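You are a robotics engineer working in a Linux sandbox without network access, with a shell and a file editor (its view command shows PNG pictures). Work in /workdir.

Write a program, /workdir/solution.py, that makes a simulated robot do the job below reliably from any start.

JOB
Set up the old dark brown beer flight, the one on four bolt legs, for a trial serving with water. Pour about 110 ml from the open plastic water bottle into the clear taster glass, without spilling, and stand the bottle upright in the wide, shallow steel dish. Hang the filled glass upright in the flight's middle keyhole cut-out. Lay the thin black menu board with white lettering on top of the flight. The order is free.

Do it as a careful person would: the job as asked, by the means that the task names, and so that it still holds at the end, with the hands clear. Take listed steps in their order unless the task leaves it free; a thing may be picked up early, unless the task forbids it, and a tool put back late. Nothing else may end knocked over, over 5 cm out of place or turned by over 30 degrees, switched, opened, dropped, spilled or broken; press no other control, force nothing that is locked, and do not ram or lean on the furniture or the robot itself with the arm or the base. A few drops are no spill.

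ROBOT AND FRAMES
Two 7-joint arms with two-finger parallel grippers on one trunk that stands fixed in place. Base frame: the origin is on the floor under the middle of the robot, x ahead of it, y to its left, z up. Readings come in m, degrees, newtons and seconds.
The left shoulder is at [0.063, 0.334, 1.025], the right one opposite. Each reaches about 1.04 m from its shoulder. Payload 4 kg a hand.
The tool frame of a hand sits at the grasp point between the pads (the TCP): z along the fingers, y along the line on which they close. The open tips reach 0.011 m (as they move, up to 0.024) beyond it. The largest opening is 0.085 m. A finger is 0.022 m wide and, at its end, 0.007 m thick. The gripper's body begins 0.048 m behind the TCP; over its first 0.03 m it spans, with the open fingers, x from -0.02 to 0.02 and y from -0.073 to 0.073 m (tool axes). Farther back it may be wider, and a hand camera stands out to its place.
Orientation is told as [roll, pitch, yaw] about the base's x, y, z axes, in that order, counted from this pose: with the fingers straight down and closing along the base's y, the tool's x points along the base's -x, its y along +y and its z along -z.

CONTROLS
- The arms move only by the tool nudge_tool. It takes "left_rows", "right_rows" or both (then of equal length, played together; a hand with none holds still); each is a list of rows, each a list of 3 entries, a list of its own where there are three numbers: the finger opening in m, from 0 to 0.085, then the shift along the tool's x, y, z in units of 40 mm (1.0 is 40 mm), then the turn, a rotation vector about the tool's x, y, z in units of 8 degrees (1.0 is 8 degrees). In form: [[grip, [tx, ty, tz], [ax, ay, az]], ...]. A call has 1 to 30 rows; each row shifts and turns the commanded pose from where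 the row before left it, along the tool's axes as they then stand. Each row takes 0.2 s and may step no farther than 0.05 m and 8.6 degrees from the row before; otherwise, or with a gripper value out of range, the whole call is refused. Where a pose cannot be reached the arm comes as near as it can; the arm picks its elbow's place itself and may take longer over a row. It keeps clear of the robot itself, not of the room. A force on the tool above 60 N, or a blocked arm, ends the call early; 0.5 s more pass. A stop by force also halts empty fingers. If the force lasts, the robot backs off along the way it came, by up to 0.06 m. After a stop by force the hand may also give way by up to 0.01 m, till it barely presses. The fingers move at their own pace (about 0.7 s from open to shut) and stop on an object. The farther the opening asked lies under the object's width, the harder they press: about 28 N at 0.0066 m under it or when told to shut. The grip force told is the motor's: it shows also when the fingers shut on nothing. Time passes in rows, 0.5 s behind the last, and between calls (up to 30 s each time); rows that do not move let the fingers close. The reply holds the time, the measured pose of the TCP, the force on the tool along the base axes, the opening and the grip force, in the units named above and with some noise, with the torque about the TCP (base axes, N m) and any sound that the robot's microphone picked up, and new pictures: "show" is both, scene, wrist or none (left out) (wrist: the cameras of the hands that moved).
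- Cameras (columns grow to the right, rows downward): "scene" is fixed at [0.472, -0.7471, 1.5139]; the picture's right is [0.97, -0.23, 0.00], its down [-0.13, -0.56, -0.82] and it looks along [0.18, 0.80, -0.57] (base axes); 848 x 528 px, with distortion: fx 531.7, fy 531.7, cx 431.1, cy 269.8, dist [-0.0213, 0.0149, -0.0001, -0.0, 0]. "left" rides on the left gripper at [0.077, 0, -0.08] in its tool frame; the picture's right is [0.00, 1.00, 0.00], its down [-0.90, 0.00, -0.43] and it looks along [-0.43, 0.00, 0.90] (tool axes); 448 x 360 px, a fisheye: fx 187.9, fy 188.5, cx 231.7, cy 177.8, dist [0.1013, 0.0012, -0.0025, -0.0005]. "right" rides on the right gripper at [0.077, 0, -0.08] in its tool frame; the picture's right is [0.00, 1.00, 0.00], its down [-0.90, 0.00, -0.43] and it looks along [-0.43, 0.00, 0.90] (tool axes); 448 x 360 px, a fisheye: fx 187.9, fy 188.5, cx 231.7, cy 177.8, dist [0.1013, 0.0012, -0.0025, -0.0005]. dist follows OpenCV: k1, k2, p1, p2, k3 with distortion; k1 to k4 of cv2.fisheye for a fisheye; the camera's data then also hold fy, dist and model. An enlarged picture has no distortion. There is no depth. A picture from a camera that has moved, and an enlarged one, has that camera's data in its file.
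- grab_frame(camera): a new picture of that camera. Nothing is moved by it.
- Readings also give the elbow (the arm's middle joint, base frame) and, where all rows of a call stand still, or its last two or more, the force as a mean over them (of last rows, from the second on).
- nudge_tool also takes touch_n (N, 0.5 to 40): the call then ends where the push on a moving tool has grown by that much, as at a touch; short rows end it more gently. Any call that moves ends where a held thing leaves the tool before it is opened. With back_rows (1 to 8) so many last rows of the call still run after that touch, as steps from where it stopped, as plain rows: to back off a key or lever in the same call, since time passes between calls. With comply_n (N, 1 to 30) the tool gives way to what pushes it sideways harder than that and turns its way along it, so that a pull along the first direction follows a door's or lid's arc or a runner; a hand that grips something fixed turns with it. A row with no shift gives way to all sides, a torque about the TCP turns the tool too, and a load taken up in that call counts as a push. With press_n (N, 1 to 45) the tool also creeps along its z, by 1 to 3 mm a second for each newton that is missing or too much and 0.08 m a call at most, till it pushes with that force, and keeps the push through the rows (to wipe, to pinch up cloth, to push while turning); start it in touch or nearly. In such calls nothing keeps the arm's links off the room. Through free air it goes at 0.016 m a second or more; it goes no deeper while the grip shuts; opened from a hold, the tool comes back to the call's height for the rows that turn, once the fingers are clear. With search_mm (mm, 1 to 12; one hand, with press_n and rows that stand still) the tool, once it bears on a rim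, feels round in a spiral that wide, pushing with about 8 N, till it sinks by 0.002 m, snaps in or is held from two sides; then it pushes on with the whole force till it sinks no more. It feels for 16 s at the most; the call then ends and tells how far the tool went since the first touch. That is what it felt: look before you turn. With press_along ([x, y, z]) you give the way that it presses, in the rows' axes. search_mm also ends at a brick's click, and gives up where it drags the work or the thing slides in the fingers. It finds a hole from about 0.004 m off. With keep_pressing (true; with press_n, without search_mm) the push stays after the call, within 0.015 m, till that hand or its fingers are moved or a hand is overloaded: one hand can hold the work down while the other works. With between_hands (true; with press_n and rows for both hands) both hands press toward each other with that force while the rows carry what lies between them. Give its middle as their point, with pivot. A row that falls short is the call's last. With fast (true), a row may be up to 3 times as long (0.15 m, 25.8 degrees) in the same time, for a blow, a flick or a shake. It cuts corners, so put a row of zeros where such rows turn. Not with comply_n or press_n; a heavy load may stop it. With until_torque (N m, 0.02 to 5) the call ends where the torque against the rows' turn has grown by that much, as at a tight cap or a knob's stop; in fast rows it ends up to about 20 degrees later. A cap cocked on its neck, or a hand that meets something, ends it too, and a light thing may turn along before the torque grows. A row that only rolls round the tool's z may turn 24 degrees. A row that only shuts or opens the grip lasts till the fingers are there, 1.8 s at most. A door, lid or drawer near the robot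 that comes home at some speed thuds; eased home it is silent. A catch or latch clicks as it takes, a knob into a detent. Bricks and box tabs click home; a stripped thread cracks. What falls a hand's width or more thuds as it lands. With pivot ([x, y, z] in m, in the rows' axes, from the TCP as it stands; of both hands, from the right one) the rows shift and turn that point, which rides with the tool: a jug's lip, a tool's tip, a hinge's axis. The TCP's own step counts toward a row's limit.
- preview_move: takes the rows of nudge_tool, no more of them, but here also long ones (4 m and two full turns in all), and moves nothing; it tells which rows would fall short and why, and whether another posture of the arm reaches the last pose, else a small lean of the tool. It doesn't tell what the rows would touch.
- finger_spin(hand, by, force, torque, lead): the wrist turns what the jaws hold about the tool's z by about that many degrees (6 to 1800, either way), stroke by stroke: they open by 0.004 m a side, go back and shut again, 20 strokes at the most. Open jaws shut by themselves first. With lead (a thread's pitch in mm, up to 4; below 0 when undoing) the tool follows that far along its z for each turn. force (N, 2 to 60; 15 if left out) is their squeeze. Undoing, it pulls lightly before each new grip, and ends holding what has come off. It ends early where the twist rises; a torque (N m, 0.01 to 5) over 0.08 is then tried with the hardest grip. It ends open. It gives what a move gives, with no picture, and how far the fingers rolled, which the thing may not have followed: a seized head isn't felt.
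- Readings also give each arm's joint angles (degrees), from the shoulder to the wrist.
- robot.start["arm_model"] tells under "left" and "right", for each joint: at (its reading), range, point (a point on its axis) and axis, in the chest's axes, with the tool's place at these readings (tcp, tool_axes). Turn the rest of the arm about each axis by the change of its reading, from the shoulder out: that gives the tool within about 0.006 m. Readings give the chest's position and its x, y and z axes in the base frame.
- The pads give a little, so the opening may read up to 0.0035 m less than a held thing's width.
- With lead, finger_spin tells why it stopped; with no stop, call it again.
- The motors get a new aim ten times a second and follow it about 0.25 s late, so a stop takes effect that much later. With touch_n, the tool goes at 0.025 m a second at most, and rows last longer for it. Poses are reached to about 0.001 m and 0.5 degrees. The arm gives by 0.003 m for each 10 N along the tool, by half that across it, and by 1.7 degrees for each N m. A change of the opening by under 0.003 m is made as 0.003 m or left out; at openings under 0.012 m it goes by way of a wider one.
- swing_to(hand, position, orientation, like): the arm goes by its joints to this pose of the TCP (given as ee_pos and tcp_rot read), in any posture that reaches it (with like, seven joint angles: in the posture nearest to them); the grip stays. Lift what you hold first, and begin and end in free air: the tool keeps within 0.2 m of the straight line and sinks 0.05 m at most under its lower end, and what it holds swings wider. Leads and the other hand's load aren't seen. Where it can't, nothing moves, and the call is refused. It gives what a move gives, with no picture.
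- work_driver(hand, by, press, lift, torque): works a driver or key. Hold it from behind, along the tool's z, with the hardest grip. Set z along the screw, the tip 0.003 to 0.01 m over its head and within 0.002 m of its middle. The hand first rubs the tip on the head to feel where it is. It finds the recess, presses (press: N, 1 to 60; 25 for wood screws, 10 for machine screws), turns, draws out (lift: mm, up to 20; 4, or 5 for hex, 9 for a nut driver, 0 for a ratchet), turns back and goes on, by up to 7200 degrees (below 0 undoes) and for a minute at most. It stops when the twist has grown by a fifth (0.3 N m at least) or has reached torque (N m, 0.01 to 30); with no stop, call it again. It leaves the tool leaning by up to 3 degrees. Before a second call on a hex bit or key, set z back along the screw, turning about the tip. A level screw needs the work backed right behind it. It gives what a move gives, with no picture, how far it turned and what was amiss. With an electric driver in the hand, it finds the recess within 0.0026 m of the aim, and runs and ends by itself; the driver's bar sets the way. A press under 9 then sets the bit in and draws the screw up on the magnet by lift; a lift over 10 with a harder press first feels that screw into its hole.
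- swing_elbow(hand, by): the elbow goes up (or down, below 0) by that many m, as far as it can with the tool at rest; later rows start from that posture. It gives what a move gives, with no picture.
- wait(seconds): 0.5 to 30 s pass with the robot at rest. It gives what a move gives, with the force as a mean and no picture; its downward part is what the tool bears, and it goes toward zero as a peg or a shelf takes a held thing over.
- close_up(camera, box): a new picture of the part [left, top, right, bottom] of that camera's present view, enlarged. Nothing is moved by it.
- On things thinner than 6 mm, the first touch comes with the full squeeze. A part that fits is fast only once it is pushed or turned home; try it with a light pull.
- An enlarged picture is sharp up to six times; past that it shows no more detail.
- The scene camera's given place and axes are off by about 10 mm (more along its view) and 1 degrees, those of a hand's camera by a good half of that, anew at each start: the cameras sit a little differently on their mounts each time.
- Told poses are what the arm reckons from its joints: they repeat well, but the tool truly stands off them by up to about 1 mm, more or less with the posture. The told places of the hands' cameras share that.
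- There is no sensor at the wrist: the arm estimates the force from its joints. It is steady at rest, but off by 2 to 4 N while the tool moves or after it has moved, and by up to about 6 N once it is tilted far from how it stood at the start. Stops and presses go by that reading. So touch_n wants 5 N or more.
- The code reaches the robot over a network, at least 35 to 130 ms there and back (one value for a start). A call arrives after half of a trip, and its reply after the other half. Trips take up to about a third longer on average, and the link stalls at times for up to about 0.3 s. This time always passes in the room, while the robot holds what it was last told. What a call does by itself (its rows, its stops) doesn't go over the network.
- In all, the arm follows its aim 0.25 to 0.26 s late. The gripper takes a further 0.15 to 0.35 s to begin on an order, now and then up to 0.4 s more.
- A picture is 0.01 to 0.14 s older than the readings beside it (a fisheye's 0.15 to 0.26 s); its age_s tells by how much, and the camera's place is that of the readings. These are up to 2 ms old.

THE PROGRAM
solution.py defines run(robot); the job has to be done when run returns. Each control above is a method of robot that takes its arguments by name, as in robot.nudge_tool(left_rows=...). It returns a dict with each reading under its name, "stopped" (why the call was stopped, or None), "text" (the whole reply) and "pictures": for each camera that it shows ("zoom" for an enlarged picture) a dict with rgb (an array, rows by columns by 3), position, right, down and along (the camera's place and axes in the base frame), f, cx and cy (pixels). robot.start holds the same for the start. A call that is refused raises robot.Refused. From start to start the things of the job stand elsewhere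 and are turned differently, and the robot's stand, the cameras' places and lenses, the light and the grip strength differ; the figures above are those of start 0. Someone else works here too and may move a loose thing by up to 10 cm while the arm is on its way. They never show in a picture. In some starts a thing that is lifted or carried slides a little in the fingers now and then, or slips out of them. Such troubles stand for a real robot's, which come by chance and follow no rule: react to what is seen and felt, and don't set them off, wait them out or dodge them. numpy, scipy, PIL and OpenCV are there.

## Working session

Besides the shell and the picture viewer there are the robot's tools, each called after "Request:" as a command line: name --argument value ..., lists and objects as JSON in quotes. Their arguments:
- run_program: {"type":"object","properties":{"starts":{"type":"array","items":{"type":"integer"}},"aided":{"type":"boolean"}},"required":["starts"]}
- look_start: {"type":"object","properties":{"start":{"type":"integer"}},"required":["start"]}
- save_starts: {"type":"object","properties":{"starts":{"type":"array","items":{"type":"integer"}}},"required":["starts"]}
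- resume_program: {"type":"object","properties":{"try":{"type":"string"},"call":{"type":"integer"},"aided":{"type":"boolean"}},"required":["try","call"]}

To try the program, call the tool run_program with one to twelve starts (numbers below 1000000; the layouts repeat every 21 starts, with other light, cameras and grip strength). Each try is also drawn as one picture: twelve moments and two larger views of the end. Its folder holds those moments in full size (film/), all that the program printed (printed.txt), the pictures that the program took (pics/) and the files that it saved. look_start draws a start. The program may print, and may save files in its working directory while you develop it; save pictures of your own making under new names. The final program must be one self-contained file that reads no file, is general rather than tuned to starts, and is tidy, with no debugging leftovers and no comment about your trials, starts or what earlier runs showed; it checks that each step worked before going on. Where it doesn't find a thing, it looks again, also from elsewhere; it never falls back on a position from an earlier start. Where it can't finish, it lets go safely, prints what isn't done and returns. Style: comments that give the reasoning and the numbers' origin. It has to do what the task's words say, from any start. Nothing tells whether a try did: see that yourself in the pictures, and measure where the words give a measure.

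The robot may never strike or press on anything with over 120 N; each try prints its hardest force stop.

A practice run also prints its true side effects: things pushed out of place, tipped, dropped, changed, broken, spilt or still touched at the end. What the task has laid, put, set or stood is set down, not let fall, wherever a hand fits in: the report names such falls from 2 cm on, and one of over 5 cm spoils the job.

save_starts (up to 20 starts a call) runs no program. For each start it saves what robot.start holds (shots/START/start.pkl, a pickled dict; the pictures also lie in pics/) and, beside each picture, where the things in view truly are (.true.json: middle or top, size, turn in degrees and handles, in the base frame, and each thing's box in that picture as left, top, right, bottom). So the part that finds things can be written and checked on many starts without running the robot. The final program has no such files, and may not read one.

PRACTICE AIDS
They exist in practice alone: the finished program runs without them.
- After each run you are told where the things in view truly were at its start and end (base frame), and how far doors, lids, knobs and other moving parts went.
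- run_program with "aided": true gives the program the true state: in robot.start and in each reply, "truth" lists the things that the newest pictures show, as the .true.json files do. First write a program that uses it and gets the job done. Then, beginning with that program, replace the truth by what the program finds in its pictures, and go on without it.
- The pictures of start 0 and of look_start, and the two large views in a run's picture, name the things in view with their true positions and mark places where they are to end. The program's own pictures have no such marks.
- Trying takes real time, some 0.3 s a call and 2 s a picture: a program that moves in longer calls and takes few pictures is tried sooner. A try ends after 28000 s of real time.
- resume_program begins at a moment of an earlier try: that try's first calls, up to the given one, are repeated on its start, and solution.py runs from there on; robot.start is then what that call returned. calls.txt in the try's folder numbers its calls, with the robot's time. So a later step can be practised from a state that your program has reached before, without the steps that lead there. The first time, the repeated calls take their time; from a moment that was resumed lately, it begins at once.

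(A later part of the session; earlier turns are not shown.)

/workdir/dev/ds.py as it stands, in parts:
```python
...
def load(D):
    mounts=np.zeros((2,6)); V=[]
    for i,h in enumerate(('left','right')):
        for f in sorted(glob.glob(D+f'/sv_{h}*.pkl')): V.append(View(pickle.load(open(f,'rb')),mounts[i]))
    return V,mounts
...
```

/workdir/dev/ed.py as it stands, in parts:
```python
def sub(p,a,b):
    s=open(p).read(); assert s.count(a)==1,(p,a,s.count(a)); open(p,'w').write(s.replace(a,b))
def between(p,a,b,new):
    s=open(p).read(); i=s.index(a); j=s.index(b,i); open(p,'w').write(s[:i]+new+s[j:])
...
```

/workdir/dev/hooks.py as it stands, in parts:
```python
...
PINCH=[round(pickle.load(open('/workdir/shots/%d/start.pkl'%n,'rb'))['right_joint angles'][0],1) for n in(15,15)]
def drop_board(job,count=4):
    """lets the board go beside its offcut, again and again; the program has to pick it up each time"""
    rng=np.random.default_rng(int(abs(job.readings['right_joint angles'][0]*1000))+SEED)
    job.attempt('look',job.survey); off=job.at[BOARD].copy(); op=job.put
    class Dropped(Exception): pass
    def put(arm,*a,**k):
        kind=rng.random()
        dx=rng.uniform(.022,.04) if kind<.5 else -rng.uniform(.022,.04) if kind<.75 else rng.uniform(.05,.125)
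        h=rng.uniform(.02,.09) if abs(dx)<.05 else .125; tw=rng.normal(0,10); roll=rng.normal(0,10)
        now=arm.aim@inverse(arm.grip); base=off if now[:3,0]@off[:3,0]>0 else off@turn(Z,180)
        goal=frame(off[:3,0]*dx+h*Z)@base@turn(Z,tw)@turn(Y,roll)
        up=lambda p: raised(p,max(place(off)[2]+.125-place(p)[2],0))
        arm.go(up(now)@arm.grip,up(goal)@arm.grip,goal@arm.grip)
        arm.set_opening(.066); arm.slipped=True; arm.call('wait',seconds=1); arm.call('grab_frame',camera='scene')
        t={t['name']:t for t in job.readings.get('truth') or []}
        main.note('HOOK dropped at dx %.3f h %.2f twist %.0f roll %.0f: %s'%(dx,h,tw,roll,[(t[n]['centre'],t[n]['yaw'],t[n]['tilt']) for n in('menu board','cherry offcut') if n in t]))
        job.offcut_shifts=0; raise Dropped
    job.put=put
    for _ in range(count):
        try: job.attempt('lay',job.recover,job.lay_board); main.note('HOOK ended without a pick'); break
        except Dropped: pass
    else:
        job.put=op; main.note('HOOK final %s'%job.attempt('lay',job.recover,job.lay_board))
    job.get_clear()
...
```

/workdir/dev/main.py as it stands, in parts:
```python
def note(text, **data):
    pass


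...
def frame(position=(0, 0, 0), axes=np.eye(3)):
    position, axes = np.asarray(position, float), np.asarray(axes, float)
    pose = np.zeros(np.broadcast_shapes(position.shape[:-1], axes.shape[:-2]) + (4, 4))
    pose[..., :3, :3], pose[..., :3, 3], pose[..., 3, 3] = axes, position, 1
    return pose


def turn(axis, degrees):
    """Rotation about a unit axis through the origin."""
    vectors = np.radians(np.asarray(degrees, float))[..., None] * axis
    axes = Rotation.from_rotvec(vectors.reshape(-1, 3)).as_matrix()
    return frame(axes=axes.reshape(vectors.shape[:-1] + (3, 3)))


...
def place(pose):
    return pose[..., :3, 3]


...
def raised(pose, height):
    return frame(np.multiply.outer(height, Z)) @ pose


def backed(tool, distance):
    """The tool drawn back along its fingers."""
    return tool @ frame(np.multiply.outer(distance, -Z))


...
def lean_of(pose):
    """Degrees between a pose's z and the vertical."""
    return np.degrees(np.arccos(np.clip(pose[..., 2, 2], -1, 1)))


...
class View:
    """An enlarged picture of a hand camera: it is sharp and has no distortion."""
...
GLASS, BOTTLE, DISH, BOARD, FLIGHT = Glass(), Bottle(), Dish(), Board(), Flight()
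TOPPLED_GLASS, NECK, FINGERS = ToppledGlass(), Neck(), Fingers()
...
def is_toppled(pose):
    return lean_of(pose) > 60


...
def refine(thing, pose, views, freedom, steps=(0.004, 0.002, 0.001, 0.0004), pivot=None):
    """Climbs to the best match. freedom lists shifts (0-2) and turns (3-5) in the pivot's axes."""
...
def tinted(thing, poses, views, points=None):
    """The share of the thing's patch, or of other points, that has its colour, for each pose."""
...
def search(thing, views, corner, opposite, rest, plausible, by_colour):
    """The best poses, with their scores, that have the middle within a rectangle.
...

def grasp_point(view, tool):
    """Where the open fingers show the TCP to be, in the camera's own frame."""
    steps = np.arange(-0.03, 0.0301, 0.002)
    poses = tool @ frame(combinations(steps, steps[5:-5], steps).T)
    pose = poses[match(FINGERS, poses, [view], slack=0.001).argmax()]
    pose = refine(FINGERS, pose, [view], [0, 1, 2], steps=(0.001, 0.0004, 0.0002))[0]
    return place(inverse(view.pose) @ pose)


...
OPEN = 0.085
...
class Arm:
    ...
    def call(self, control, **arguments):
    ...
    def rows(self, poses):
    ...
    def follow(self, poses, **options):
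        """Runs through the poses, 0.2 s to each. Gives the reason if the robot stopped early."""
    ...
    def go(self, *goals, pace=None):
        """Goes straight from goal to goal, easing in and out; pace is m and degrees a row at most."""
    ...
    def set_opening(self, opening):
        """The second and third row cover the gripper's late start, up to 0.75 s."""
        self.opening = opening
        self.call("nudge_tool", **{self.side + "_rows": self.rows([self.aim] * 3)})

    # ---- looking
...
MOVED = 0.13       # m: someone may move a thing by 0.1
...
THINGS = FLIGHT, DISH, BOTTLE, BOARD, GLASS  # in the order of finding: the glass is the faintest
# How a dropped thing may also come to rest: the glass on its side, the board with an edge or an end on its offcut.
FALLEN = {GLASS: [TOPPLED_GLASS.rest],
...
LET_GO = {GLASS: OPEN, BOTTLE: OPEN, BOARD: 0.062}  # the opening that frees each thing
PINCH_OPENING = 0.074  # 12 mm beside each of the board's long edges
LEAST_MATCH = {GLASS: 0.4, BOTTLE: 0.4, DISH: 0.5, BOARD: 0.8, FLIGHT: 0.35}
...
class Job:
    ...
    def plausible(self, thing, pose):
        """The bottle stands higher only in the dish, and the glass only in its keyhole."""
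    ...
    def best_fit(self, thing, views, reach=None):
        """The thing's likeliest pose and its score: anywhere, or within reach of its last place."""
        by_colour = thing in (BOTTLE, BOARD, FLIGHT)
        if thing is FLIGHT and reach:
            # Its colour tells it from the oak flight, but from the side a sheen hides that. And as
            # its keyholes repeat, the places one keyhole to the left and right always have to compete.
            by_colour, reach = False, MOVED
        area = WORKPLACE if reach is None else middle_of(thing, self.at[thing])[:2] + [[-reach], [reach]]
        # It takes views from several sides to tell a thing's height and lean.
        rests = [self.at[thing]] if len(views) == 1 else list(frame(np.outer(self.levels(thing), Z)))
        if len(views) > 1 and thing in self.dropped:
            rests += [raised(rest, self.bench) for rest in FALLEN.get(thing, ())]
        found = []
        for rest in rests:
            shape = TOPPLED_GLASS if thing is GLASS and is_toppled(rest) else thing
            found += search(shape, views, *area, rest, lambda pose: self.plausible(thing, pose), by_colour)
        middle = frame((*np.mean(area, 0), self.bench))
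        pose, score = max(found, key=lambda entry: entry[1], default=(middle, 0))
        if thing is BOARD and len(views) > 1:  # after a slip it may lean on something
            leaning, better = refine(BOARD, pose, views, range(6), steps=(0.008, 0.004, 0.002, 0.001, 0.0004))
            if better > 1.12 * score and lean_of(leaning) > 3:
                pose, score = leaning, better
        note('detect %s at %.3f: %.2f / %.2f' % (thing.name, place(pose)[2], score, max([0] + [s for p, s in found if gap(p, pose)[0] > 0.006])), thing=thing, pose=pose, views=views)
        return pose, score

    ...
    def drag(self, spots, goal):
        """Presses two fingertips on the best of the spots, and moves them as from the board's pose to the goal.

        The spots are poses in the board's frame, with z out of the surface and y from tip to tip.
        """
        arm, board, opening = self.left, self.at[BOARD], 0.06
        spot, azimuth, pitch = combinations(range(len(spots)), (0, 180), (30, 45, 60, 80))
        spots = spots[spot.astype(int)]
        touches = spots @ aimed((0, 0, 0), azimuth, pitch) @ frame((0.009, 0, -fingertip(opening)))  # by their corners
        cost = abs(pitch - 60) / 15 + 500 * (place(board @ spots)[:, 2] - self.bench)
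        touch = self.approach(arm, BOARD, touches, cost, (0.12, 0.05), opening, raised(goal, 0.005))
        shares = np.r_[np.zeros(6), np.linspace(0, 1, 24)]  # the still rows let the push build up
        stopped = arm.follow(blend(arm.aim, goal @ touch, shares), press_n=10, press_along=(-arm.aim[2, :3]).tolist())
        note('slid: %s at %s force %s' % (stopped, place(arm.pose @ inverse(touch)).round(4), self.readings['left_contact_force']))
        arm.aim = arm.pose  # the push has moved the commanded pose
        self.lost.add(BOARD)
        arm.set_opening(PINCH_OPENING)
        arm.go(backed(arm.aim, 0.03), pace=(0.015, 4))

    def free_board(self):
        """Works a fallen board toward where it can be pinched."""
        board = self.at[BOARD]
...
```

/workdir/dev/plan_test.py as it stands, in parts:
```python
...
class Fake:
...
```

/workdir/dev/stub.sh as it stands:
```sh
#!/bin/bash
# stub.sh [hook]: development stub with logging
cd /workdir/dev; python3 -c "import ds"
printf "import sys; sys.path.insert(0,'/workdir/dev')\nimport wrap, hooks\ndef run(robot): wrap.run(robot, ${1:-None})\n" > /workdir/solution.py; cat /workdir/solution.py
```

Request:
run_program --starts '[3,8,12,5]' --aided true

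```text
start 3: the program ran to its end; ended at 586 s after 305 calls; force stops 0; side effects: none; picture: runs/038_start3/film.png
truly, at the start (base frame, m): water bottle middle [0.693, -0.116, 0.966], turned 135.0 degrees; taster glass middle [0.562, -0.024, 0.913], turned 34.0 degrees; steel parts dish middle [0.466, -0.237, 0.881], turned 27.0 degrees; old beer flight second keyhole top [0.752, 0.1, 0.906], turned -90.0 degrees; menu board middle [0.55, 0.18, 0.881], turned -90.0 degrees; old beer flight middle [0.783, 0.1, 0.959], turned -90.0 degrees; cherry offcut middle [0.55, 0.18, 0.87], turned -90.0 degrees; work light button middle [0.66, 0.418, 1.153], slid to -0.0 (shut 0.0, open 0.002)
truly, at the end (base frame, m): water bottle middle [0.693, -0.116, 0.966], turned 135.0 degrees; taster glass middle [0.562, -0.024, 0.913], turned 34.0 degrees; steel parts dish middle [0.466, -0.237, 0.881], turned 27.0 degrees; old beer flight second keyhole top [0.752, 0.1, 0.906], turned -90.0 degrees; menu board middle [0.82, 0.1, 0.97], turned -89.0 degrees; old beer flight middle [0.783, 0.1, 0.959], turned -90.0 degrees; grimy carriage bolt middle [0.727, 0.235, 0.917], turned -90.0 degrees; grimy carriage bolt middle [0.843, 0.233, 0.917], turned -90.0 degrees; first toolbox latch middle [0.956, 0.162, 0.958], turned to -0.0 degrees (shut 0.0, open 80.0); small-headed carriage bolt middle [0.725, -0.033, 0.917], turned -90.0 degrees; grimy carriage bolt middle [0.841, -0.025, 0.917], turned -90.0 degrees; cherry offcut middle [0.557, 0.178, 0.87], turned -91.0 degrees; lid middle [0.5, -0.43, 0.866], turned -90.0 degrees; toolbox handle middle [1.052, 0.045, 1.021], turned to -0.0 degrees (shut 0.0, open 90.0); second toolbox latch middle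 [0.956, -0.072, 0.958], turned to -0.0 degrees (shut 0.0, open 80.0); toolbox lid middle [1.064, 0.045, 0.988], turned to -0.0 degrees (shut 0.0, open 100.0)
truly, parts that move: work light button slides from 0 (shut) to 2 (open) mm: -0 at the start, -0 to -0 on the way, -0 at the end; first toolbox latch turns from 0 (shut) to 80 (open) degrees: -0 at the start, -0 to -0 on the way, -0 at the end; second toolbox latch turns from 0 (shut) to 80 (open) degrees: -0 at the start, -0 to -0 on the way, -0 at the end; top tool drawer slides from 0 (shut) to 360 (open) mm: 0 at the start, 0 to 0 on the way, 0 at the end; middle tool drawer slides from 0 (shut) to 360 (open) mm: 0 at the start, 0 to 0 on the way, 0 at the end; computer power button slides from 0 (shut) to 2 (open) mm: -0 at the start, -0 to -0 on the way, -0 at the end; toolbox lid turns from 0 (shut) to 100 (open) degrees: -0 at the start, -0 to -0 on the way, -0 at the end; toolbox handle turns from 0 (shut) to 90 (open) degrees: -0 at the start, -0 to -0 on the way, -0 at the end
Trouble while trying to lay: there is no clear way to reach the menu board.
Trouble while trying to lay: there is no clear way to reach the menu board.
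Trouble while trying to lay: there is no clear way to reach the menu board.
Trouble while trying to lay: the left arm stopped: it fell short by 0.009 m and 1 degrees.
Trouble while trying to lay: the left arm stopped: it fell short by 0.008 m and 1 degrees.

start 8: the program ran to its end; ended at 833 s after 437 calls; force stops 0; side effects: none; picture: runs/038_start8/film.png
truly, at the start (base frame, m): water bottle middle [0.802, -0.058, 0.966], turned 57.0 degrees; taster glass middle [0.523, 0.046, 0.913], turned 142.0 degrees; steel parts dish middle [0.611, -0.124, 0.881], turned 20.0 degrees; old beer flight second keyhole top [0.802, 0.15, 0.906], turned -90.0 degrees; menu board middle [0.6, 0.23, 0.881], turned -90.0 degrees; old beer flight middle [0.833, 0.15, 0.959], turned -90.0 degrees; cherry offcut middle [0.6, 0.23, 0.87], turned -90.0 degrees; lid middle [0.55, -0.38, 0.866], turned -90.0 degrees
truly, at the end (base frame, m): water bottle middle [0.802, -0.058, 0.966], turned 57.0 degrees; taster glass middle [0.523, 0.046, 0.913], turned 142.0 degrees; steel parts dish middle [0.611, -0.124, 0.881], turned 20.0 degrees; old beer flight second keyhole top [0.802, 0.15, 0.906], turned -90.0 degrees; menu board middle [0.874, 0.151, 0.97], turned -90.0 degrees; old beer flight middle [0.833, 0.15, 0.959], turned -90.0 degrees; grimy carriage bolt middle [0.777, 0.284, 0.917], turned -90.0 degrees; small-headed carriage bolt middle [0.775, 0.017, 0.917], turned -90.0 degrees; grimy carriage bolt middle [0.891, 0.025, 0.917], turned -90.0 degrees; grimy carriage bolt middle [0.893, 0.283, 0.917], turned -90.0 degrees; first toolbox latch middle [1.006, 0.211, 0.958], turned to -0.0 degrees (shut 0.0, open 80.0); cherry offcut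 middle [0.596, 0.228, 0.87], turned -91.0 degrees; second toolbox latch middle [1.006, -0.022, 0.958], turned to -0.0 degrees (shut 0.0, open 80.0); lid middle [0.55, -0.38, 0.866], turned -90.0 degrees; sandpaper strip middle [0.963, 0.008, 0.86], its own corners [[0.957, 0.069, 0.86], [0.93, -0.043, 0.86], [0.968, -0.052, 0.861], [0.996, 0.059, 0.86]], 100% lying open; toolbox lid middle [1.114, 0.095, 0.988], turned to -0.0 degrees (shut 0.0, open 100.0)
truly, parts that move: first toolbox latch turns from 0 (shut) to 80 (open) degrees: -0 at the start, -0 to -0 on the way, -0 at the end; second toolbox latch turns from 0 (shut) to 80 (open) degrees: -0 at the start, -0 to -0 on the way, -0 at the end; top tool drawer slides from 0 (shut) to 360 (open) mm: 0 at the start, 0 to 0 on the way, 0 at the end; middle tool drawer slides from 0 (shut) to 360 (open) mm: 0 at the start, 0 to 0 on the way, 0 at the end; work light button slides from 0 (shut) to 2 (open) mm: -0 at the start, -0 to -0 on the way, -0 at the end; toolbox lid turns from 0 (shut) to 100 (open) degrees: -0 at the start, -0 to -0 on the way, -0 at the end; toolbox handle turns from 0 (shut) to 90 (open) degrees: -0 at the start, -0 to -0 on the way, -0 at the end
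Trouble while trying to lay: there is no clear way to reach the menu board.
Trouble while trying to lay: the left arm stopped: it fell short by 0.008 m and 0 degrees.
Trouble while trying to lay: there is no clear way to reach the menu board.
Trouble while trying to lay: there is no clear way to reach the menu board.
Trouble while trying to lay: the left arm stopped: it fell short by 0.008 m and 0 degrees.
Trouble while trying to lay: the left arm stopped: it fell short by 0.009 m and 1 degrees.
Trouble while trying to lay: the left arm stopped: it fell short by 0.010 m and 1 degrees.
Trouble while trying to lay: there is no clear way to reach the menu board.
Trouble while trying to lay: there is no clear way to reach the menu board.
Trouble while trying to lay: the left arm stopped: it fell short by 0.008 m and 0 degrees.

start 12: the program ran to its end; ended at 1154 s after 564 calls; force stops 0; side effects: glass tipped; menu slate was dropped, not set down; menu board was let fall 6 cm into its place; picture: runs/038_start12/film.png
truly, at the start (base frame, m): water bottle middle [0.764, -0.081, 0.966], turned 134.0 degrees; taster glass middle [0.633, 0.115, 0.913], turned 13.0 degrees; steel parts dish middle [0.526, -0.187, 0.881], turned -24.0 degrees; old beer flight second keyhole top [0.752, 0.15, 0.906], turned -90.0 degrees; menu board middle [0.55, 0.23, 0.881], turned -90.0 degrees; old beer flight middle [0.783, 0.15, 0.959], turned -90.0 degrees; cherry offcut middle [0.55, 0.23, 0.87], turned -90.0 degrees; lid middle [0.5, -0.38, 0.866], turned -90.0 degrees
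truly, at the end (base frame, m): water bottle middle [0.764, -0.081, 0.966], turned 134.0 degrees; taster glass middle [0.582, 0.062, 0.887], turned -40.0 degrees; steel parts dish middle [0.526, -0.187, 0.881], turned -24.0 degrees; old beer flight second keyhole top [0.752, 0.15, 0.906], turned -90.0 degrees; menu board middle [0.558, 0.219, 0.861], turned -116.0 degrees; old beer flight middle [0.783, 0.15, 0.959], turned -90.0 degrees; small-headed carriage bolt middle [0.725, 0.017, 0.917], turned -90.0 degrees; grimy carriage bolt middle [0.841, 0.025, 0.917], turned -90.0 degrees; lid middle [0.5, -0.38, 0.866], turned -90.0 degrees; oak flight board middle [0.78, -0.35, 0.975], turned -90.0 degrees; second toolbox latch middle [0.956, -0.022, 0.958], turned to -0.0 degrees (shut 0.0, open 80.0); assembly cradle middle [0.78, -0.35, 0.912], turned -90.0 degrees; sandpaper strip middle [0.913, 0.008, 0.86], its own corners [[0.907, 0.069, 0.86], [0.88, -0.043, 0.86], [0.918, -0.052, 0.861], [0.946, 0.059, 0.86]], 100% lying open; cherry offcut middle [0.558, 0.23, 0.872], turned -91.0 degrees; grimy carriage bolt middle [0.727, 0.284, 0.917], turned -90.0 degrees; thin walnut strip middle [0.943, 0.045, 0.863], turned -91.0 degrees
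truly, parts that move: first toolbox latch turns from 0 (shut) to 80 (open) degrees: -0 at the start, -0 to -0 on the way, -0 at the end; second toolbox latch turns from 0 (shut) to 80 (open) degrees: -0 at the start, -0 to -0 on the way, -0 at the end; toolbox handle turns from 0 (shut) to 90 (open) degrees: -0 at the start, -0 to -0 on the way, -0 at the end; top tool drawer slides from 0 (shut) to 360 (open) mm: 0 at the start, 0 to 0 on the way, 0 at the end; middle tool drawer slides from 0 (shut) to 360 (open) mm: 0 at the start, 0 to 0 on the way, 0 at the end; work light button slides from 0 (shut) to 2 (open) mm: -0 at the start, -0 to -0 on the way, -0 at the end
Trouble while trying to lay: the left arm stopped: it fell short by 0.009 m and 1 degrees.
Trouble while trying to lay: the left arm stopped: it fell short by 0.008 m and 1 degrees.
Trouble while trying to lay: the left arm stopped: it fell short by 0.009 m and 1 degrees.
Trouble while trying to lay: the left arm stopped: it fell short by 0.010 m and 0 degrees.
Trouble while trying to lay: there is no clear way to reach the menu board.
Trouble while trying to lay: there is no clear way to reach the menu board.
Trouble while trying to lay: the left arm stopped: stopped in row 25 (left hand): the held thing left the tool; the commanded pose is now the measured one.
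Trouble while trying to lay: the menu board is no longer where it was.
Trouble while trying to lay: the menu board is no longer where it was.
Trouble while trying to lay: the menu board is no longer where it was.
Trouble while trying to lay: the menu board does not show from any side.
Trouble while trying to lay: the fingers did not close on the menu board.
Trouble while trying to lay: the glass does not show from any side.
Trouble while trying to lay: the glass does not show from any side.
Trouble while trying to lay: the glass does not show from any side.
Trouble while trying to lay: the glass does not show from any side.

start 5: the program ran to its end; ended at 908 s after 450 calls; force stops 0; side effects: none; picture: runs/038_start5/film.png
truly, at the start (base frame, m): water bottle middle [0.81, -0.154, 0.966], turned -122.0 degrees; taster glass middle [0.505, -0.049, 0.913], turned 2.0 degrees; steel parts dish middle [0.479, -0.265, 0.881], turned 108.0 degrees; old beer flight second keyhole top [0.752, 0.1, 0.906], turned -90.0 degrees; menu board middle [0.55, 0.18, 0.881], turned -90.0 degrees; old beer flight middle [0.783, 0.1, 0.959], turned -90.0 degrees; cherry offcut middle [0.55, 0.18, 0.87], turned -90.0 degrees; work light button middle [0.66, 0.418, 1.153], slid to -0.0 (shut 0.0, open 0.002); lid middle [0.5, -0.43, 0.866], turned -90.0 degrees
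truly, at the end (base frame, m): water bottle middle [0.81, -0.154, 0.966], turned -122.0 degrees; taster glass middle [0.505, -0.049, 0.913], turned 2.0 degrees; steel parts dish middle [0.479, -0.265, 0.881], turned 108.0 degrees; old beer flight second keyhole top [0.751, 0.1, 0.906], turned -90.0 degrees; menu board middle [0.822, 0.101, 0.97], turned -90.0 degrees; old beer flight middle [0.783, 0.1, 0.959], turned -90.0 degrees; grimy carriage bolt middle [0.727, 0.235, 0.917], turned -90.0 degrees; small-headed carriage bolt middle [0.725, -0.033, 0.917], turned -90.0 degrees; cherry offcut middle [0.547, 0.18, 0.87], turned -90.0 degrees; grimy carriage bolt middle [0.843, 0.233, 0.917], turned -90.0 degrees; grimy carriage bolt middle [0.841, -0.025, 0.917], turned -90.0 degrees; first toolbox latch middle [0.956, 0.162, 0.958], turned to -0.0 degrees (shut 0.0, open 80.0); lid middle [0.5, -0.43, 0.866], turned -90.0 degrees; second toolbox latch middle [0.956, -0.072, 0.958], turned to -0.0 degrees (shut 0.0, open 80.0); toolbox handle middle [1.052, 0.045, 1.021], turned to -0.0 degrees (shut 0.0, open 90.0); sandpaper strip middle [0.913, -0.041, 0.86], its own corners [[0.907, 0.019, 0.86], [0.88, -0.092, 0.86], [0.919, -0.102, 0.861], [0.946, 0.01, 0.86]], 100% lying open
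truly, parts that move: work light button slides from 0 (shut) to 2 (open) mm: -0 at the start, -0 to -0 on the way, -0 at the end; first toolbox latch turns from 0 (shut) to 80 (open) degrees: -0 at the start, -0 to -0 on the way, -0 at the end; second toolbox latch turns from 0 (shut) to 80 (open) degrees: -0 at the start, -0 to -0 on the way, -0 at the end; toolbox handle turns from 0 (shut) to 90 (open) degrees: -0 at the start, -0 to -0 on the way, -0 at the end; top tool drawer slides from 0 (shut) to 360 (open) mm: 0 at the start, 0 to 0 on the way, 0 at the end; middle tool drawer slides from 0 (shut) to 360 (open) mm: 0 at the start, 0 to 0 on the way, 0 at the end; computer power button slides from 0 (shut) to 2 (open) mm: -0 at the start, -0 to -0 on the way, -0 at the end; toolbox lid turns from 0 (shut) to 100 (open) degrees: -0 at the start, -0 to -0 on the way, -0 at the end
Trouble while trying to lay: there is no clear way to reach the menu board.
Trouble while trying to lay: there is no clear way to reach the menu board.
Trouble while trying to lay: the left arm stopped: it fell short by 0.009 m and 1 degrees.
Trouble while trying to lay: the left arm stopped: it fell short by 0.009 m and 1 degrees.
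Trouble while trying to lay: there is no clear way to reach the menu board.
Trouble while trying to lay: the left arm stopped: it fell short by 0.043 m and 0 degrees.
Trouble while trying to lay: the left arm stopped: it fell short by 0.008 m and 1 degrees.
Trouble while trying to lay: the left arm stopped: it fell short by 0.009 m and 1 degrees.
Trouble while trying to lay: there is no clear way to reach the menu board.
Trouble while trying to lay: there is no clear way to reach the menu board.
```

```bash
cd /workdir/dev; cat > lb.sh <<'E'
#!/bin/bash
for d in "$@"; do echo "== $d"; grep -E "HOOK|detect menu board|slid[e ] *(from|offcut)|slid:|Trouble|width" /workdir/runs/$d/log.txt | grep -v "grip check" | sed -E 's/ +/ /g; s/menu board//; s/Trouble while trying to lay/T/; s/ pos \[[^]]*\]//; s/the left arm stopped//' | python3 -c "
import sys,re
for l in sys.stdin:
    m=re.search(r'err \[(.*)\]',l)
    if m and max(abs(float(v)) for v in m.group(1).split())<2.5: continue
    if 'no clear way to reach' in l: continue
    print(l.rstrip()[:175])"; done
E
./lb.sh 038_start12 038_start5
```

```text
== 038_start12
c38 94.9 width 0.0500 force 44.1
c43 103.3 HOOK dropped at dx 0.033 h 0.08 twist -1 roll -10: [([0.598, 0.231, 0.875], -123.0, 11), ([0.55, 0.23, 0.87], -90.0, 0)]
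c68 140.8 width 0.0500 force 43.7
c73 152.2 HOOK dropped at dx 0.038 h 0.05 twist 14 roll -5: [([0.592, 0.24, 0.871], -90.0, 24), ([0.55, 0.23, 0.87], -90.0, 0)]
c89 176.8 slide offcut
c98 197.8 slid: None at [0.586 0.2408 0.8708] force [4.4, -0.4, 10.9]
c100 201.1 T: : it fell short by 0.009 m and 1 degrees.
c115 227.9 slide from [0.593 0.239 0.858] lean 0 to [0.653 0.319 0.858] az 0
c126 252.5 slid: None at [0.6553 0.3152 0.8603] force [-4.1, -4.7, 11.2]
c128 256.0 T: : it fell short by 0.008 m and 1 degrees.
c141 273.6 slide from [0.652 0.305 0.858] lean 0 to [0.642 0.305 0.858] az 15
c150 294.1 slid: None at [0.6465 0.3046 0.86 ] force [2.9, -0.8, 9.5]
c152 297.2 T: : it fell short by 0.009 m and 1 degrees.
c176 337.3 width 0.0500 force 44.0
c177 339.1 T: : it fell short by 0.010 m and 0 degrees.
c227 443.9 width 0.0500 force 43.4
c232 454.9 HOOK dropped at dx -0.031 h 0.04 twist 6 roll -9: [([0.503, 0.228, 0.871], -90.0, 25), ([0.543, 0.23, 0.87], -90.0, 0)]
c248 479.8 slide offcut
c257 502.6 slid: None at [0.5161 0.2269 0.8705] force [-7.3, 0.0, 9.7]
c274 532.5 slide from [0.503 0.227 0.86 ] lean 0 to [0.463 0.227 0.86 ] az 0
c283 555.5 slid: None at [0.4683 0.2262 0.8596] force [5.0, -0.2, 8.6]
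c309 604.0 width 0.0500 force 44.3
c311 611.2 T: : stopped in row 25 (left hand): the held thing left the tool; the commanded pose is now the measured one.
c327 635.7 [39] detect  at 0.860: 1.05 / 0.92 err [-27.2 -6.1 -63.5] tilt 25
c331 650.9 [40] detect  at 0.860: 1.04 / 0.88 err [-29.5 -12.2 -63.5] tilt 25
c334 653.2 [41] detect  at 0.860: 0.91 / 0.90 err [-30.5 10.4 -66.5] tilt 29
c334 653.2 T: the  is no longer where it was.
c367 697.7 [45] detect  at 0.868: 0.96 / 0.93 err [-221.4 -435. -55.1] tilt 25
c369 731.1 slide offcut
c373 740.9 [47] detect  at 0.868: 0.56 / 0.33 err [-247. -451.4 -55.1] tilt 25
c373 740.9 T: the  is no longer where it was.
c386 759.3 [48] detect  at 0.967: 0.86 / 0.83 err [-205. -476.8 44. ] tilt 25
c390 770.5 [49] detect  at 0.967: 1.17 / 0.45 err [-224.6 -463.9 44. ] tilt 25
c390 770.5 T: the  is no longer where it was.
c403 790.1 [50] detect  at 0.967: 0.78 / 0.77 err [-186. -383.8 44. ] tilt 25
c409 808.1 [51] detect  at 0.868: 0.74 / 0.73 err [-221.6 -402.4 -55.1] tilt 25
c413 821.7 [52] detect  at 0.858: 0.72 / 0.72 err [-224. -400.4 -65. ] tilt 25
c413 821.7 [53] detect  at 0.873: 0.97 / 0.89 err [-32.6 -1.3 -50. ] tilt 25
c413 821.7 T: the  does not show from any side.
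c427 873.7 [54] detect  at 0.858: 0.92 / 0.79 err [-26.8 -15.6 -65. ] tilt 25
c431 889.0 [55] detect  at 0.858: 0.99 / 0.93 err [-30.2 -14. -65. ] tilt 25
c434 891.4 [56] detect  at 0.858: 1.08 / 1.02 err [-30.6 -16. -66. ] tilt 26
c436 895.5 width 0.0400 force 25.7
c437 898.1 T: the fingers did not close on the .
c496 1011.2 T: the glass does not show from any side.
c518 1051.6 T: the glass does not show from any side.
c542 1109.6 T: the glass does not show from any side.
c564 1153.4 T: the glass does not show from any side.
c564 1153.4 HOOK ended without a pick
== 038_start5
c38 95.4 width 0.0500 force 26.7
c43 103.6 HOOK dropped at dx 0.065 h 0.12 twist 9 roll 10: [([0.622, 0.186, 0.861], -80.0, 0), ([0.55, 0.18, 0.87], -90.0, 0)]
c68 149.1 width 0.0500 force 25.8
c73 157.8 HOOK dropped at dx 0.031 h 0.08 twist 15 roll -2: [([0.587, 0.177, 0.876], -74.0, 16), ([0.55, 0.18, 0.87], -90.0, 0)]
c89 182.8 slide offcut
c98 203.3 slid: None at [0.5695 0.1709 0.8708] force [0.4, -1.9, 8.2]
c115 232.2 slide from [0.595 0.173 0.86 ] lean 0 to [0.595 0.293 0.86 ] az 0
c126 259.2 slid: None at [0.5978 0.2919 0.8596] force [2.3, 0.7, 7.5]
c141 281.4 slide from [0.596 0.246 0.86 ] lean 0 to [0.606 0.286 0.86 ] az -1
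c150 302.2 slid: None at [0.6079 0.2815 0.8592] force [-1.9, -3.4, 9.7]
c152 306.5 T: : it fell short by 0.009 m and 1 degrees.
c167 328.7 slide from [0.602 0.257 0.86 ] lean 0 to [0.602 0.297 0.86 ] az -1
c176 348.9 slid: None at [0.6041 0.2934 0.8604] force [-1.1, -4.1, 9.7]
c178 352.7 T: : it fell short by 0.009 m and 1 degrees.
c222 443.7 width 0.0500 force 26.8
c227 454.5 HOOK dropped at dx -0.035 h 0.03 twist 4 roll -4: [([0.501, 0.177, 0.861], -89.0, 0), ([0.547, 0.18, 0.87], -90.0, 0)]
c243 480.4 slide from [0.501 0.176 0.859] lean 0 to [0.441 0.176 0.859] az 1
c252 505.9 slid: None at [0.4425 0.1748 0.8603] force [3.9, 0.0, 9.0]
c280 570.9 width 0.0500 force 26.4
c285 581.9 HOOK dropped at dx 0.024 h 0.03 twist -16 roll 5: [([0.577, 0.177, 0.877], -102.0, 20), ([0.547, 0.18, 0.87], -89.0, 0)]
c287 586.5 T: : it fell short by 0.043 m and 0 degrees.
c302 607.4 slide offcut
c311 628.7 slid: None at [0.5701 0.1808 0.8766] force [3.7, 0.5, 9.3]
c313 632.3 T: : it fell short by 0.008 m and 1 degrees.
c326 649.6 [39] detect  at 0.863: 2.10 / 1.26 err [-1. -0.7 3.2] tilt 0
c326 649.6 slide from [0.597 0.169 0.863] lean 7 to [0.607 0.289 0.859] az 0
c330 660.7 [40] detect  at 0.863: 1.92 / 1.49 err [0.6 0.3 3.2] tilt 0
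c333 663.1 [41] detect  at 0.863: 1.03 / 0.83 err [ 0.8 -1.8 3.2] tilt 0
c335 672.4 slid: None at [0.6095 0.2875 0.8602] force [0.2, -1.9, 9.7]
c337 676.2 T: : it fell short by 0.009 m and 1 degrees.
c350 695.1 slide from [0.607 0.243 0.859] lean 0 to [0.607 0.283 0.859] az -1
c359 717.0 slid: None at [0.6098 0.2818 0.8578] force [0.4, -0.3, 6.6]
c396 794.9 slide from [0.609 0.255 0.859] lean 0 to [0.639 0.295 0.859] az -1
c405 812.5 slid: None at [0.6391 0.2926 0.8603] force [-3.4, -3.6, 9.6]
c433 873.5 width 0.0500 force 26.9
c449 905.2 HOOK final True
```

View /workdir/runs/038_start12/film.png

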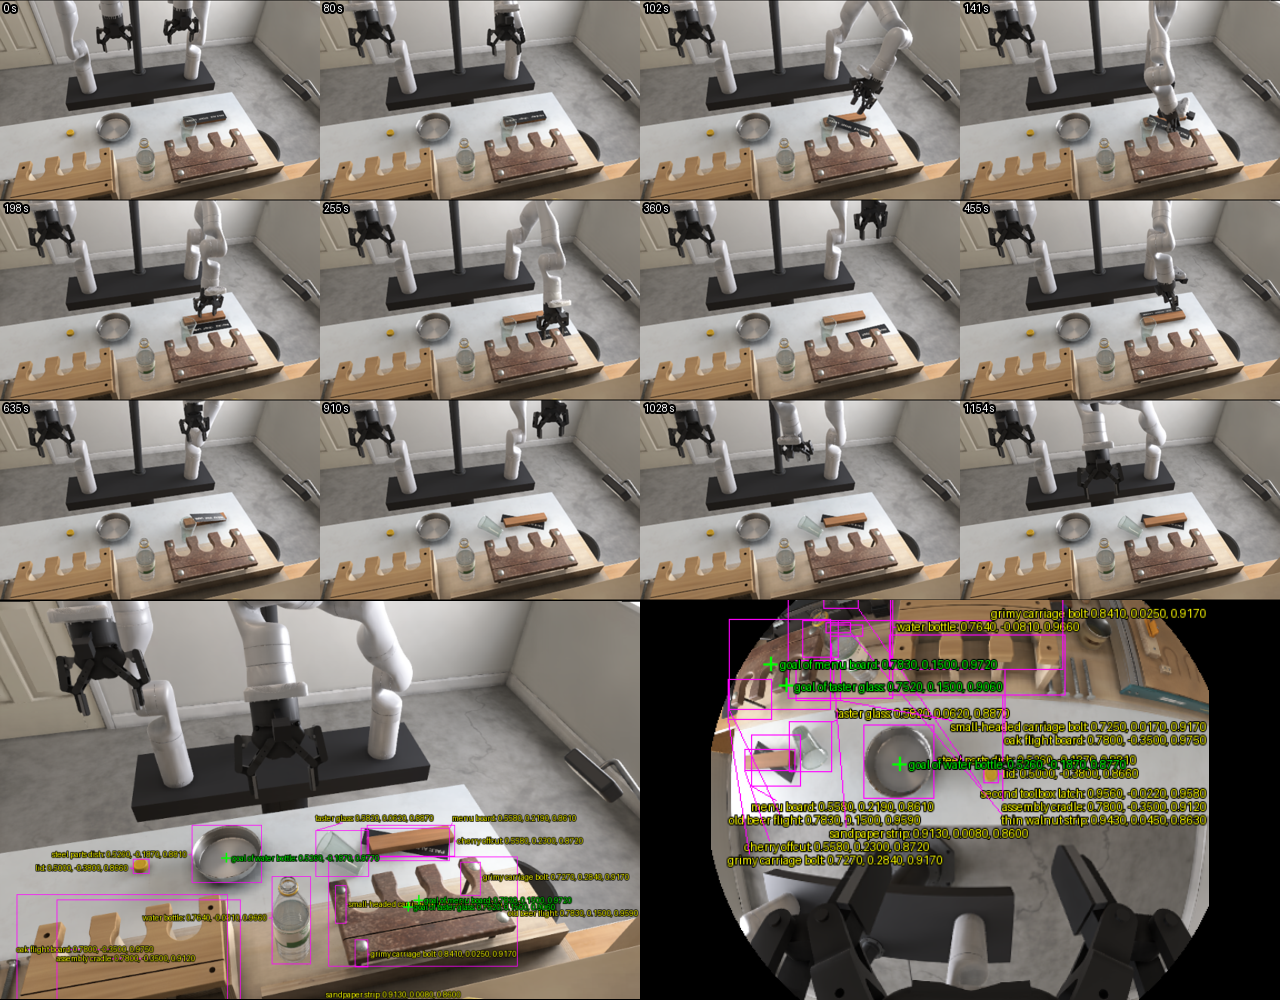

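```bash
cd /workdir; grep -E "^c17[4-8] " runs/038_start12/log.txt | cut -c1-220; ls runs/038_start5/film; python3 - <<'E'
import cv2,glob,numpy as np,pickle
ims=[]
for f in sorted(glob.glob('/workdir/runs/038_start5/n*.pkl')):
    d=pickle.load(open(f,'rb'))
    if d['thing']=='menu board' and d['views'] and len(d['views'])==3 and d['pose'][1,3]>.24:
        print(f,d['text'],d['pose'][:3,3]); ims.append(np.hstack([cv2.resize(v['rgb'][:,:,::-1],(448,380)) for v in d['views']]))
cv2.imwrite('/workdir/pics/a.png',np.vstack(ims[1:3]))
E
```

```text
c174 333.6 [22] detect menu board at 0.858: 2.06 / 1.84 pos [0.6427 0.3068 0.858 ] err [ 0.7 -0.2 -2. ] tilt 0
c174 333.6 again menu board 2.06 moved 0.5 lift 0.0
c176 337.3 STOPPED nudge_tool: stopped in row 1 (left hand): the held thing left the tool; the commanded pose is now the measured one
c176 337.3 width 0.0500 force 44.0
c177 339.1 Trouble while trying to lay: the left arm stopped: it fell short by 0.010 m and 0 degrees.
c177 339.1 put the menu board down: 23 of 117, cost 10.8
c177 339.1 put spot 12 level 0.07 swerve 0.00 az 94 lean 0
00_0s.png
01_37s.png
02_104s.png
03_126s.png
04_158s.png
05_231s.png
06_290s.png
07_426s.png
08_506s.png
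09_615s.png
10_841s.png
11_908s.png
/workdir/runs/038_start5/n017.pkl detect menu board at 0.860: 1.88 / 1.35 [0.59625233 0.24576335 0.85992586]
/workdir/runs/038_start5/n020.pkl detect menu board at 0.860: 2.16 / 1.62 [0.60242267 0.2572876  0.85992586]
/workdir/runs/038_start5/n042.pkl detect menu board at 0.859: 2.17 / 1.50 [0.60665513 0.24316186 0.85870668]
/workdir/runs/038_start5/n052.pkl detect menu board at 0.859: 2.33 / 1.73 [0.63579629 0.28882404 0.85936421]
```

View /workdir/pics/a.png

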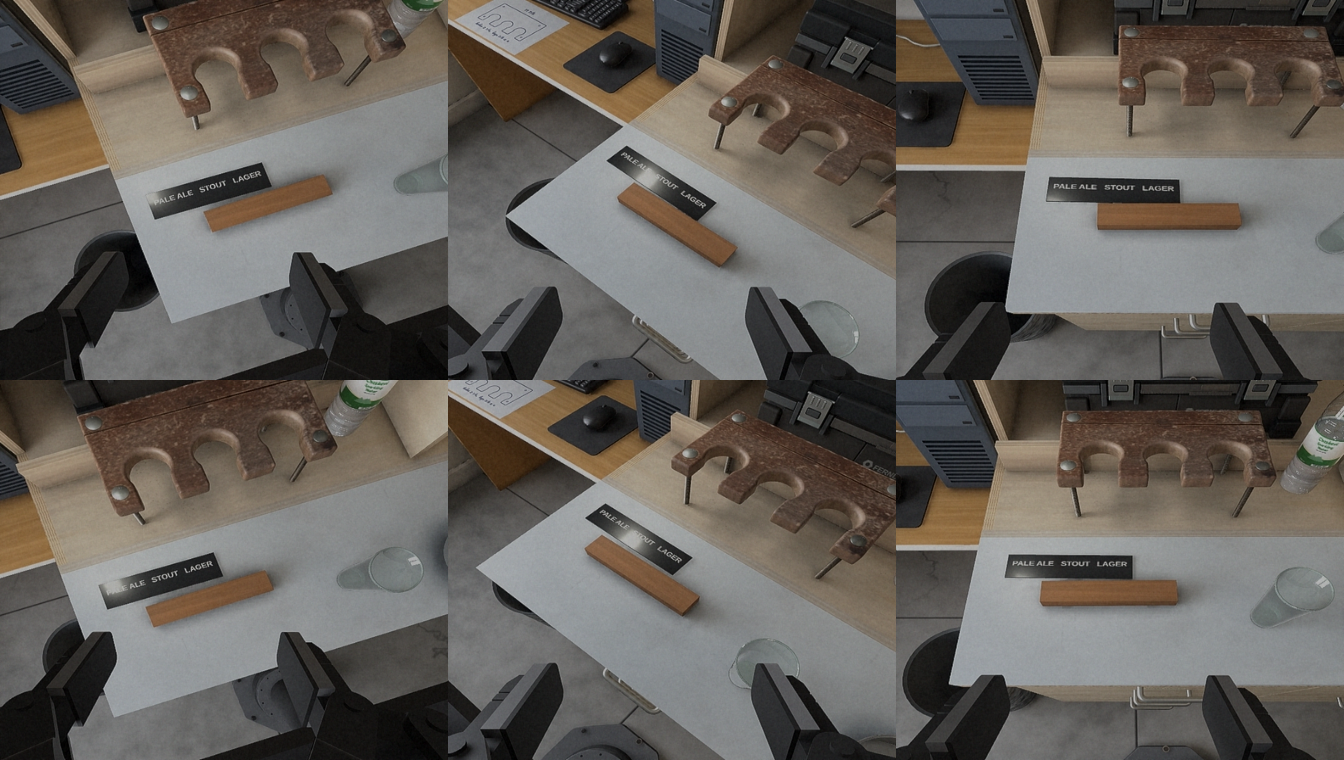

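```bash
cd /workdir/dev; cat > e84.py <<'E'
from ed import *
sub(J,'''        arm.aim = arm.pose  # the push has moved the commanded pose
        self.lost.add(BOARD)
        arm.set_opening(PINCH_OPENING)
        arm.go(backed(arm.aim, 0.03), pace=(0.015, 4))
''','''        arm.set_opening(PINCH_OPENING)
        arm.follow(backed(arm.aim, [0.01, 0.02, 0.03, 0.04]))
        arm.aim = arm.pose  # the push has moved the commanded pose, which shows again in free air
        self.lost.add(BOARD)
''')
sub(M,'''        self.call("nudge_tool", **{self.side + "_rows": self.rows([self.aim] * 3)})
''','''        if self.call("nudge_tool", **{self.side + "_rows": self.rows([self.aim] * 3)})["stopped"]:
            self.aim = self.pose
''')
between(J,"# How a dropped thing may","PINCH_OPENING =",'''# How a dropped thing may also come to rest: the glass on its side; the board with an edge or an end
# up on its offcut, or with an end up on the glass or the flight.
FALLEN = {GLASS: [TOPPLED_GLASS.rest],
          BOARD: [raised(turn(axis, sign * lean), height) for sign in (1, -1)
                  for axis, lean, height in ((Y, 24, 0.01), (X, 9, 0.015), (X, 28, 0.058))]}
LET_GO = {GLASS: OPEN, BOTTLE: OPEN, BOARD: 0.062}  # the opening that frees each thing
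''')
between(J,"        if len(views) > 1 and thing in self.dropped:","        note('detect",'''        fallen = len(views) > 1 and thing in self.dropped
        if fallen:
            rests += [raised(rest, self.bench) for rest in FALLEN.get(thing, ())]
        found = [(frame((*np.mean(area, 0), self.bench)), 0)]
        for rest in rests:
            shape = TOPPLED_GLASS if thing is GLASS and is_toppled(rest) else thing
            fits = search(shape, views, *area, rest, lambda pose: self.plausible(thing, pose), by_colour)
            found += fits
            if fallen and thing is BOARD and fits:  # it may lean any way, but more freedom also fits chance better
                pose, score = refine(BOARD, best_of(fits)[0], views, range(6), steps=(0.008, 0.004, 0.002, 0.001))
                found += [(pose, score / 1.12)] if lean_of(pose) > 3 else []
        pose, score = best_of(found)
''')
sub(V,'''def grasp_point(view, tool):''','''def best_of(fits):
    return max(fits, key=lambda fit: fit[1])


def grasp_point(view, tool):''')
E
python3 e84.py; grep -n "LET_GO = \|PINCH_OPENING =" ../src/p4_job.py; python3 -c "import ds"
cat > b3.py <<'E'
from ds import *
import main,glob
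from plan_test import Fake
for run in sys.argv[1:]:
  for f in sorted(glob.glob('/workdir/runs/%s/n*.pkl'%run)):
    d=pickle.load(open(f,'rb'))
    if d['thing']!='menu board' or not d['views'] or len(d['views'])<3: continue
    T=[t for t in d['truth'] or [] if t['name']=='menu board']
    job=Job(Fake(1)); job.bench=d['bench']; job.at={th:d['at'][th.name] for th in THINGS if th.name in d['at']}; job.dropped.add(BOARD)
    vs=[View(v,v['mount']) for v in d['views']]; main.note=lambda *a,**k:None; t=time.time()
    p,s=job.best_fit(BOARD,vs,MOVED)
    print(run,f[-8:-4],'%.0fs'%(time.time()-t),'score %.2f lean %.0f tint %.2f'%(s,lean_of(p),tinted(BOARD,p[None],vs)[0]),T and ('err %s tilt %s'%(((place(p)+.001*Z-T[0]['centre'])*1000).round(0),T[0]['tilt'])),'| was',d['text'][-11:],flush=True)
E
timeout 570 python3 b3.py 038_start12 038_start8
```

```text
67:LET_GO = {GLASS: OPEN, BOTTLE: OPEN, BOARD: 0.062}  # the opening that frees each thing
68:PINCH_OPENING = 0.074  # 12 mm beside each of the board's long edges
038_start12 n008 3s score 1.58 lean 12 tint 1.00 err [ 1. -1. -2.] tilt 10 | was 1.78 / 1.33
038_start12 n011 3s score 2.06 lean 24 tint 1.00 err [ 1. -0. -2.] tilt 24 | was 2.06 / 1.42
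038_start12 n014 3s score 1.89 lean 0 tint 0.93 err [ 0. -1. -2.] tilt 0 | was 1.89 / 1.35
038_start12 n017 4s score 2.23 lean 0 tint 0.92 err [ 1. -0. -2.] tilt 0 | was 2.23 / 1.60
038_start12 n020 5s score 2.16 lean 0 tint 0.92 err [ 1. -1. -2.] tilt 0 | was 2.16 / 1.71
038_start12 n030 6s score 2.04 lean 24 tint 1.00 err [ 1. -1. -0.] tilt 25 | was 2.04 / 1.62
038_start12 n033 5s score 2.06 lean 0 tint 0.96 err [ 1. -1. -0.] tilt 0 | was 2.06 / 1.62
038_start12 n036 5s score 2.32 lean 0 tint 1.00 err [-0. -0. -0.] tilt 0 | was 2.32 / 1.55
038_start12 n039 5s score 1.54 lean 25 tint 0.82 err [ 1. -2. -2.] tilt 25 | was 1.05 / 0.92
038_start12 n048 12s score 0.86 lean 0 tint 0.67 err [-205. -477.   44.] tilt 25 | was 0.86 / 0.83
038_start12 n050 11s score 0.78 lean 0 tint 0.33 err [-186. -384.   44.] tilt 25 | was 0.78 / 0.77
038_start12 n051 15s score 0.76 lean 51 tint 0.50 err [-216. -405.  -50.] tilt 25 | was 0.74 / 0.73
038_start12 n052 19s score 0.72 lean 0 tint 0.67 err [-224. -400.  -65.] tilt 25 | was 0.72 / 0.72
038_start12 n053 19s score 0.73 lean 35 tint 0.77 err [-220. -402.  -57.] tilt 25 | was 0.97 / 0.89
038_start12 n054 5s score 1.65 lean 25 tint 0.92 err [ 1. -1. -2.] tilt 25 | was 0.92 / 0.79
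038_start8 n008 5s score 1.69 lean 0 tint 1.00 err [ 1. -0. -1.] tilt 180 | was 1.69 / 1.33
038_start8 n011 7s score 1.89 lean 0 tint 1.00 [] | was 1.89 / 1.38
038_start8 n014 7s score 1.75 lean 24 tint 1.00 err [ 1.  0. -1.] tilt 156 | was 1.75 / 1.38
038_start8 n017 6s score 1.90 lean 0 tint 1.00 err [-1. -0. -1.] tilt 180 | was 1.90 / 1.38
038_start8 n020 5s score 1.93 lean 0 tint 1.00 err [-0. -0. -1.] tilt 180 | was 1.93 / 1.17
038_start8 n023 5s score 1.53 lean 15 tint 1.00 err [-0.  1.  5.] tilt 180 | was 1.72 / 1.08
038_start8 n026 5s score 1.88 lean 0 tint 1.00 err [-1. -0. -1.] tilt 180 | was 1.88 / 1.41
038_start8 n029 4s score 1.93 lean 0 tint 1.00 err [-0. -0. -1.] tilt 180 | was 1.93 / 1.48
038_start8 n032 4s score 1.53 lean 17 tint 1.00 err [-0.  0.  5.] tilt 180 | was 1.72 / 1.39
038_start8 n035 5s score 1.82 lean 0 tint 1.00 [] | was 1.82 / 1.27
038_start8 n038 5s score 1.89 lean 0 tint 1.00 err [-0. -0. -1.] tilt 180 | was 1.89 / 1.34
038_start8 n041 6s score 1.91 lean 0 tint 1.00 err [-1. -0. -1.] tilt 180 | was 1.91 / 1.35
```

```bash
cd /workdir/dev; sed -i 's/^SEED=0/SEED=1/; s/def drop_board(job,count=4)/def drop_board(job,count=3)/' hooks.py; ./stub.sh hooks.drop_board
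```

```text
import sys; sys.path.insert(0,'/workdir/dev')
import wrap, hooks
def run(robot): wrap.run(robot, hooks.drop_board)
```

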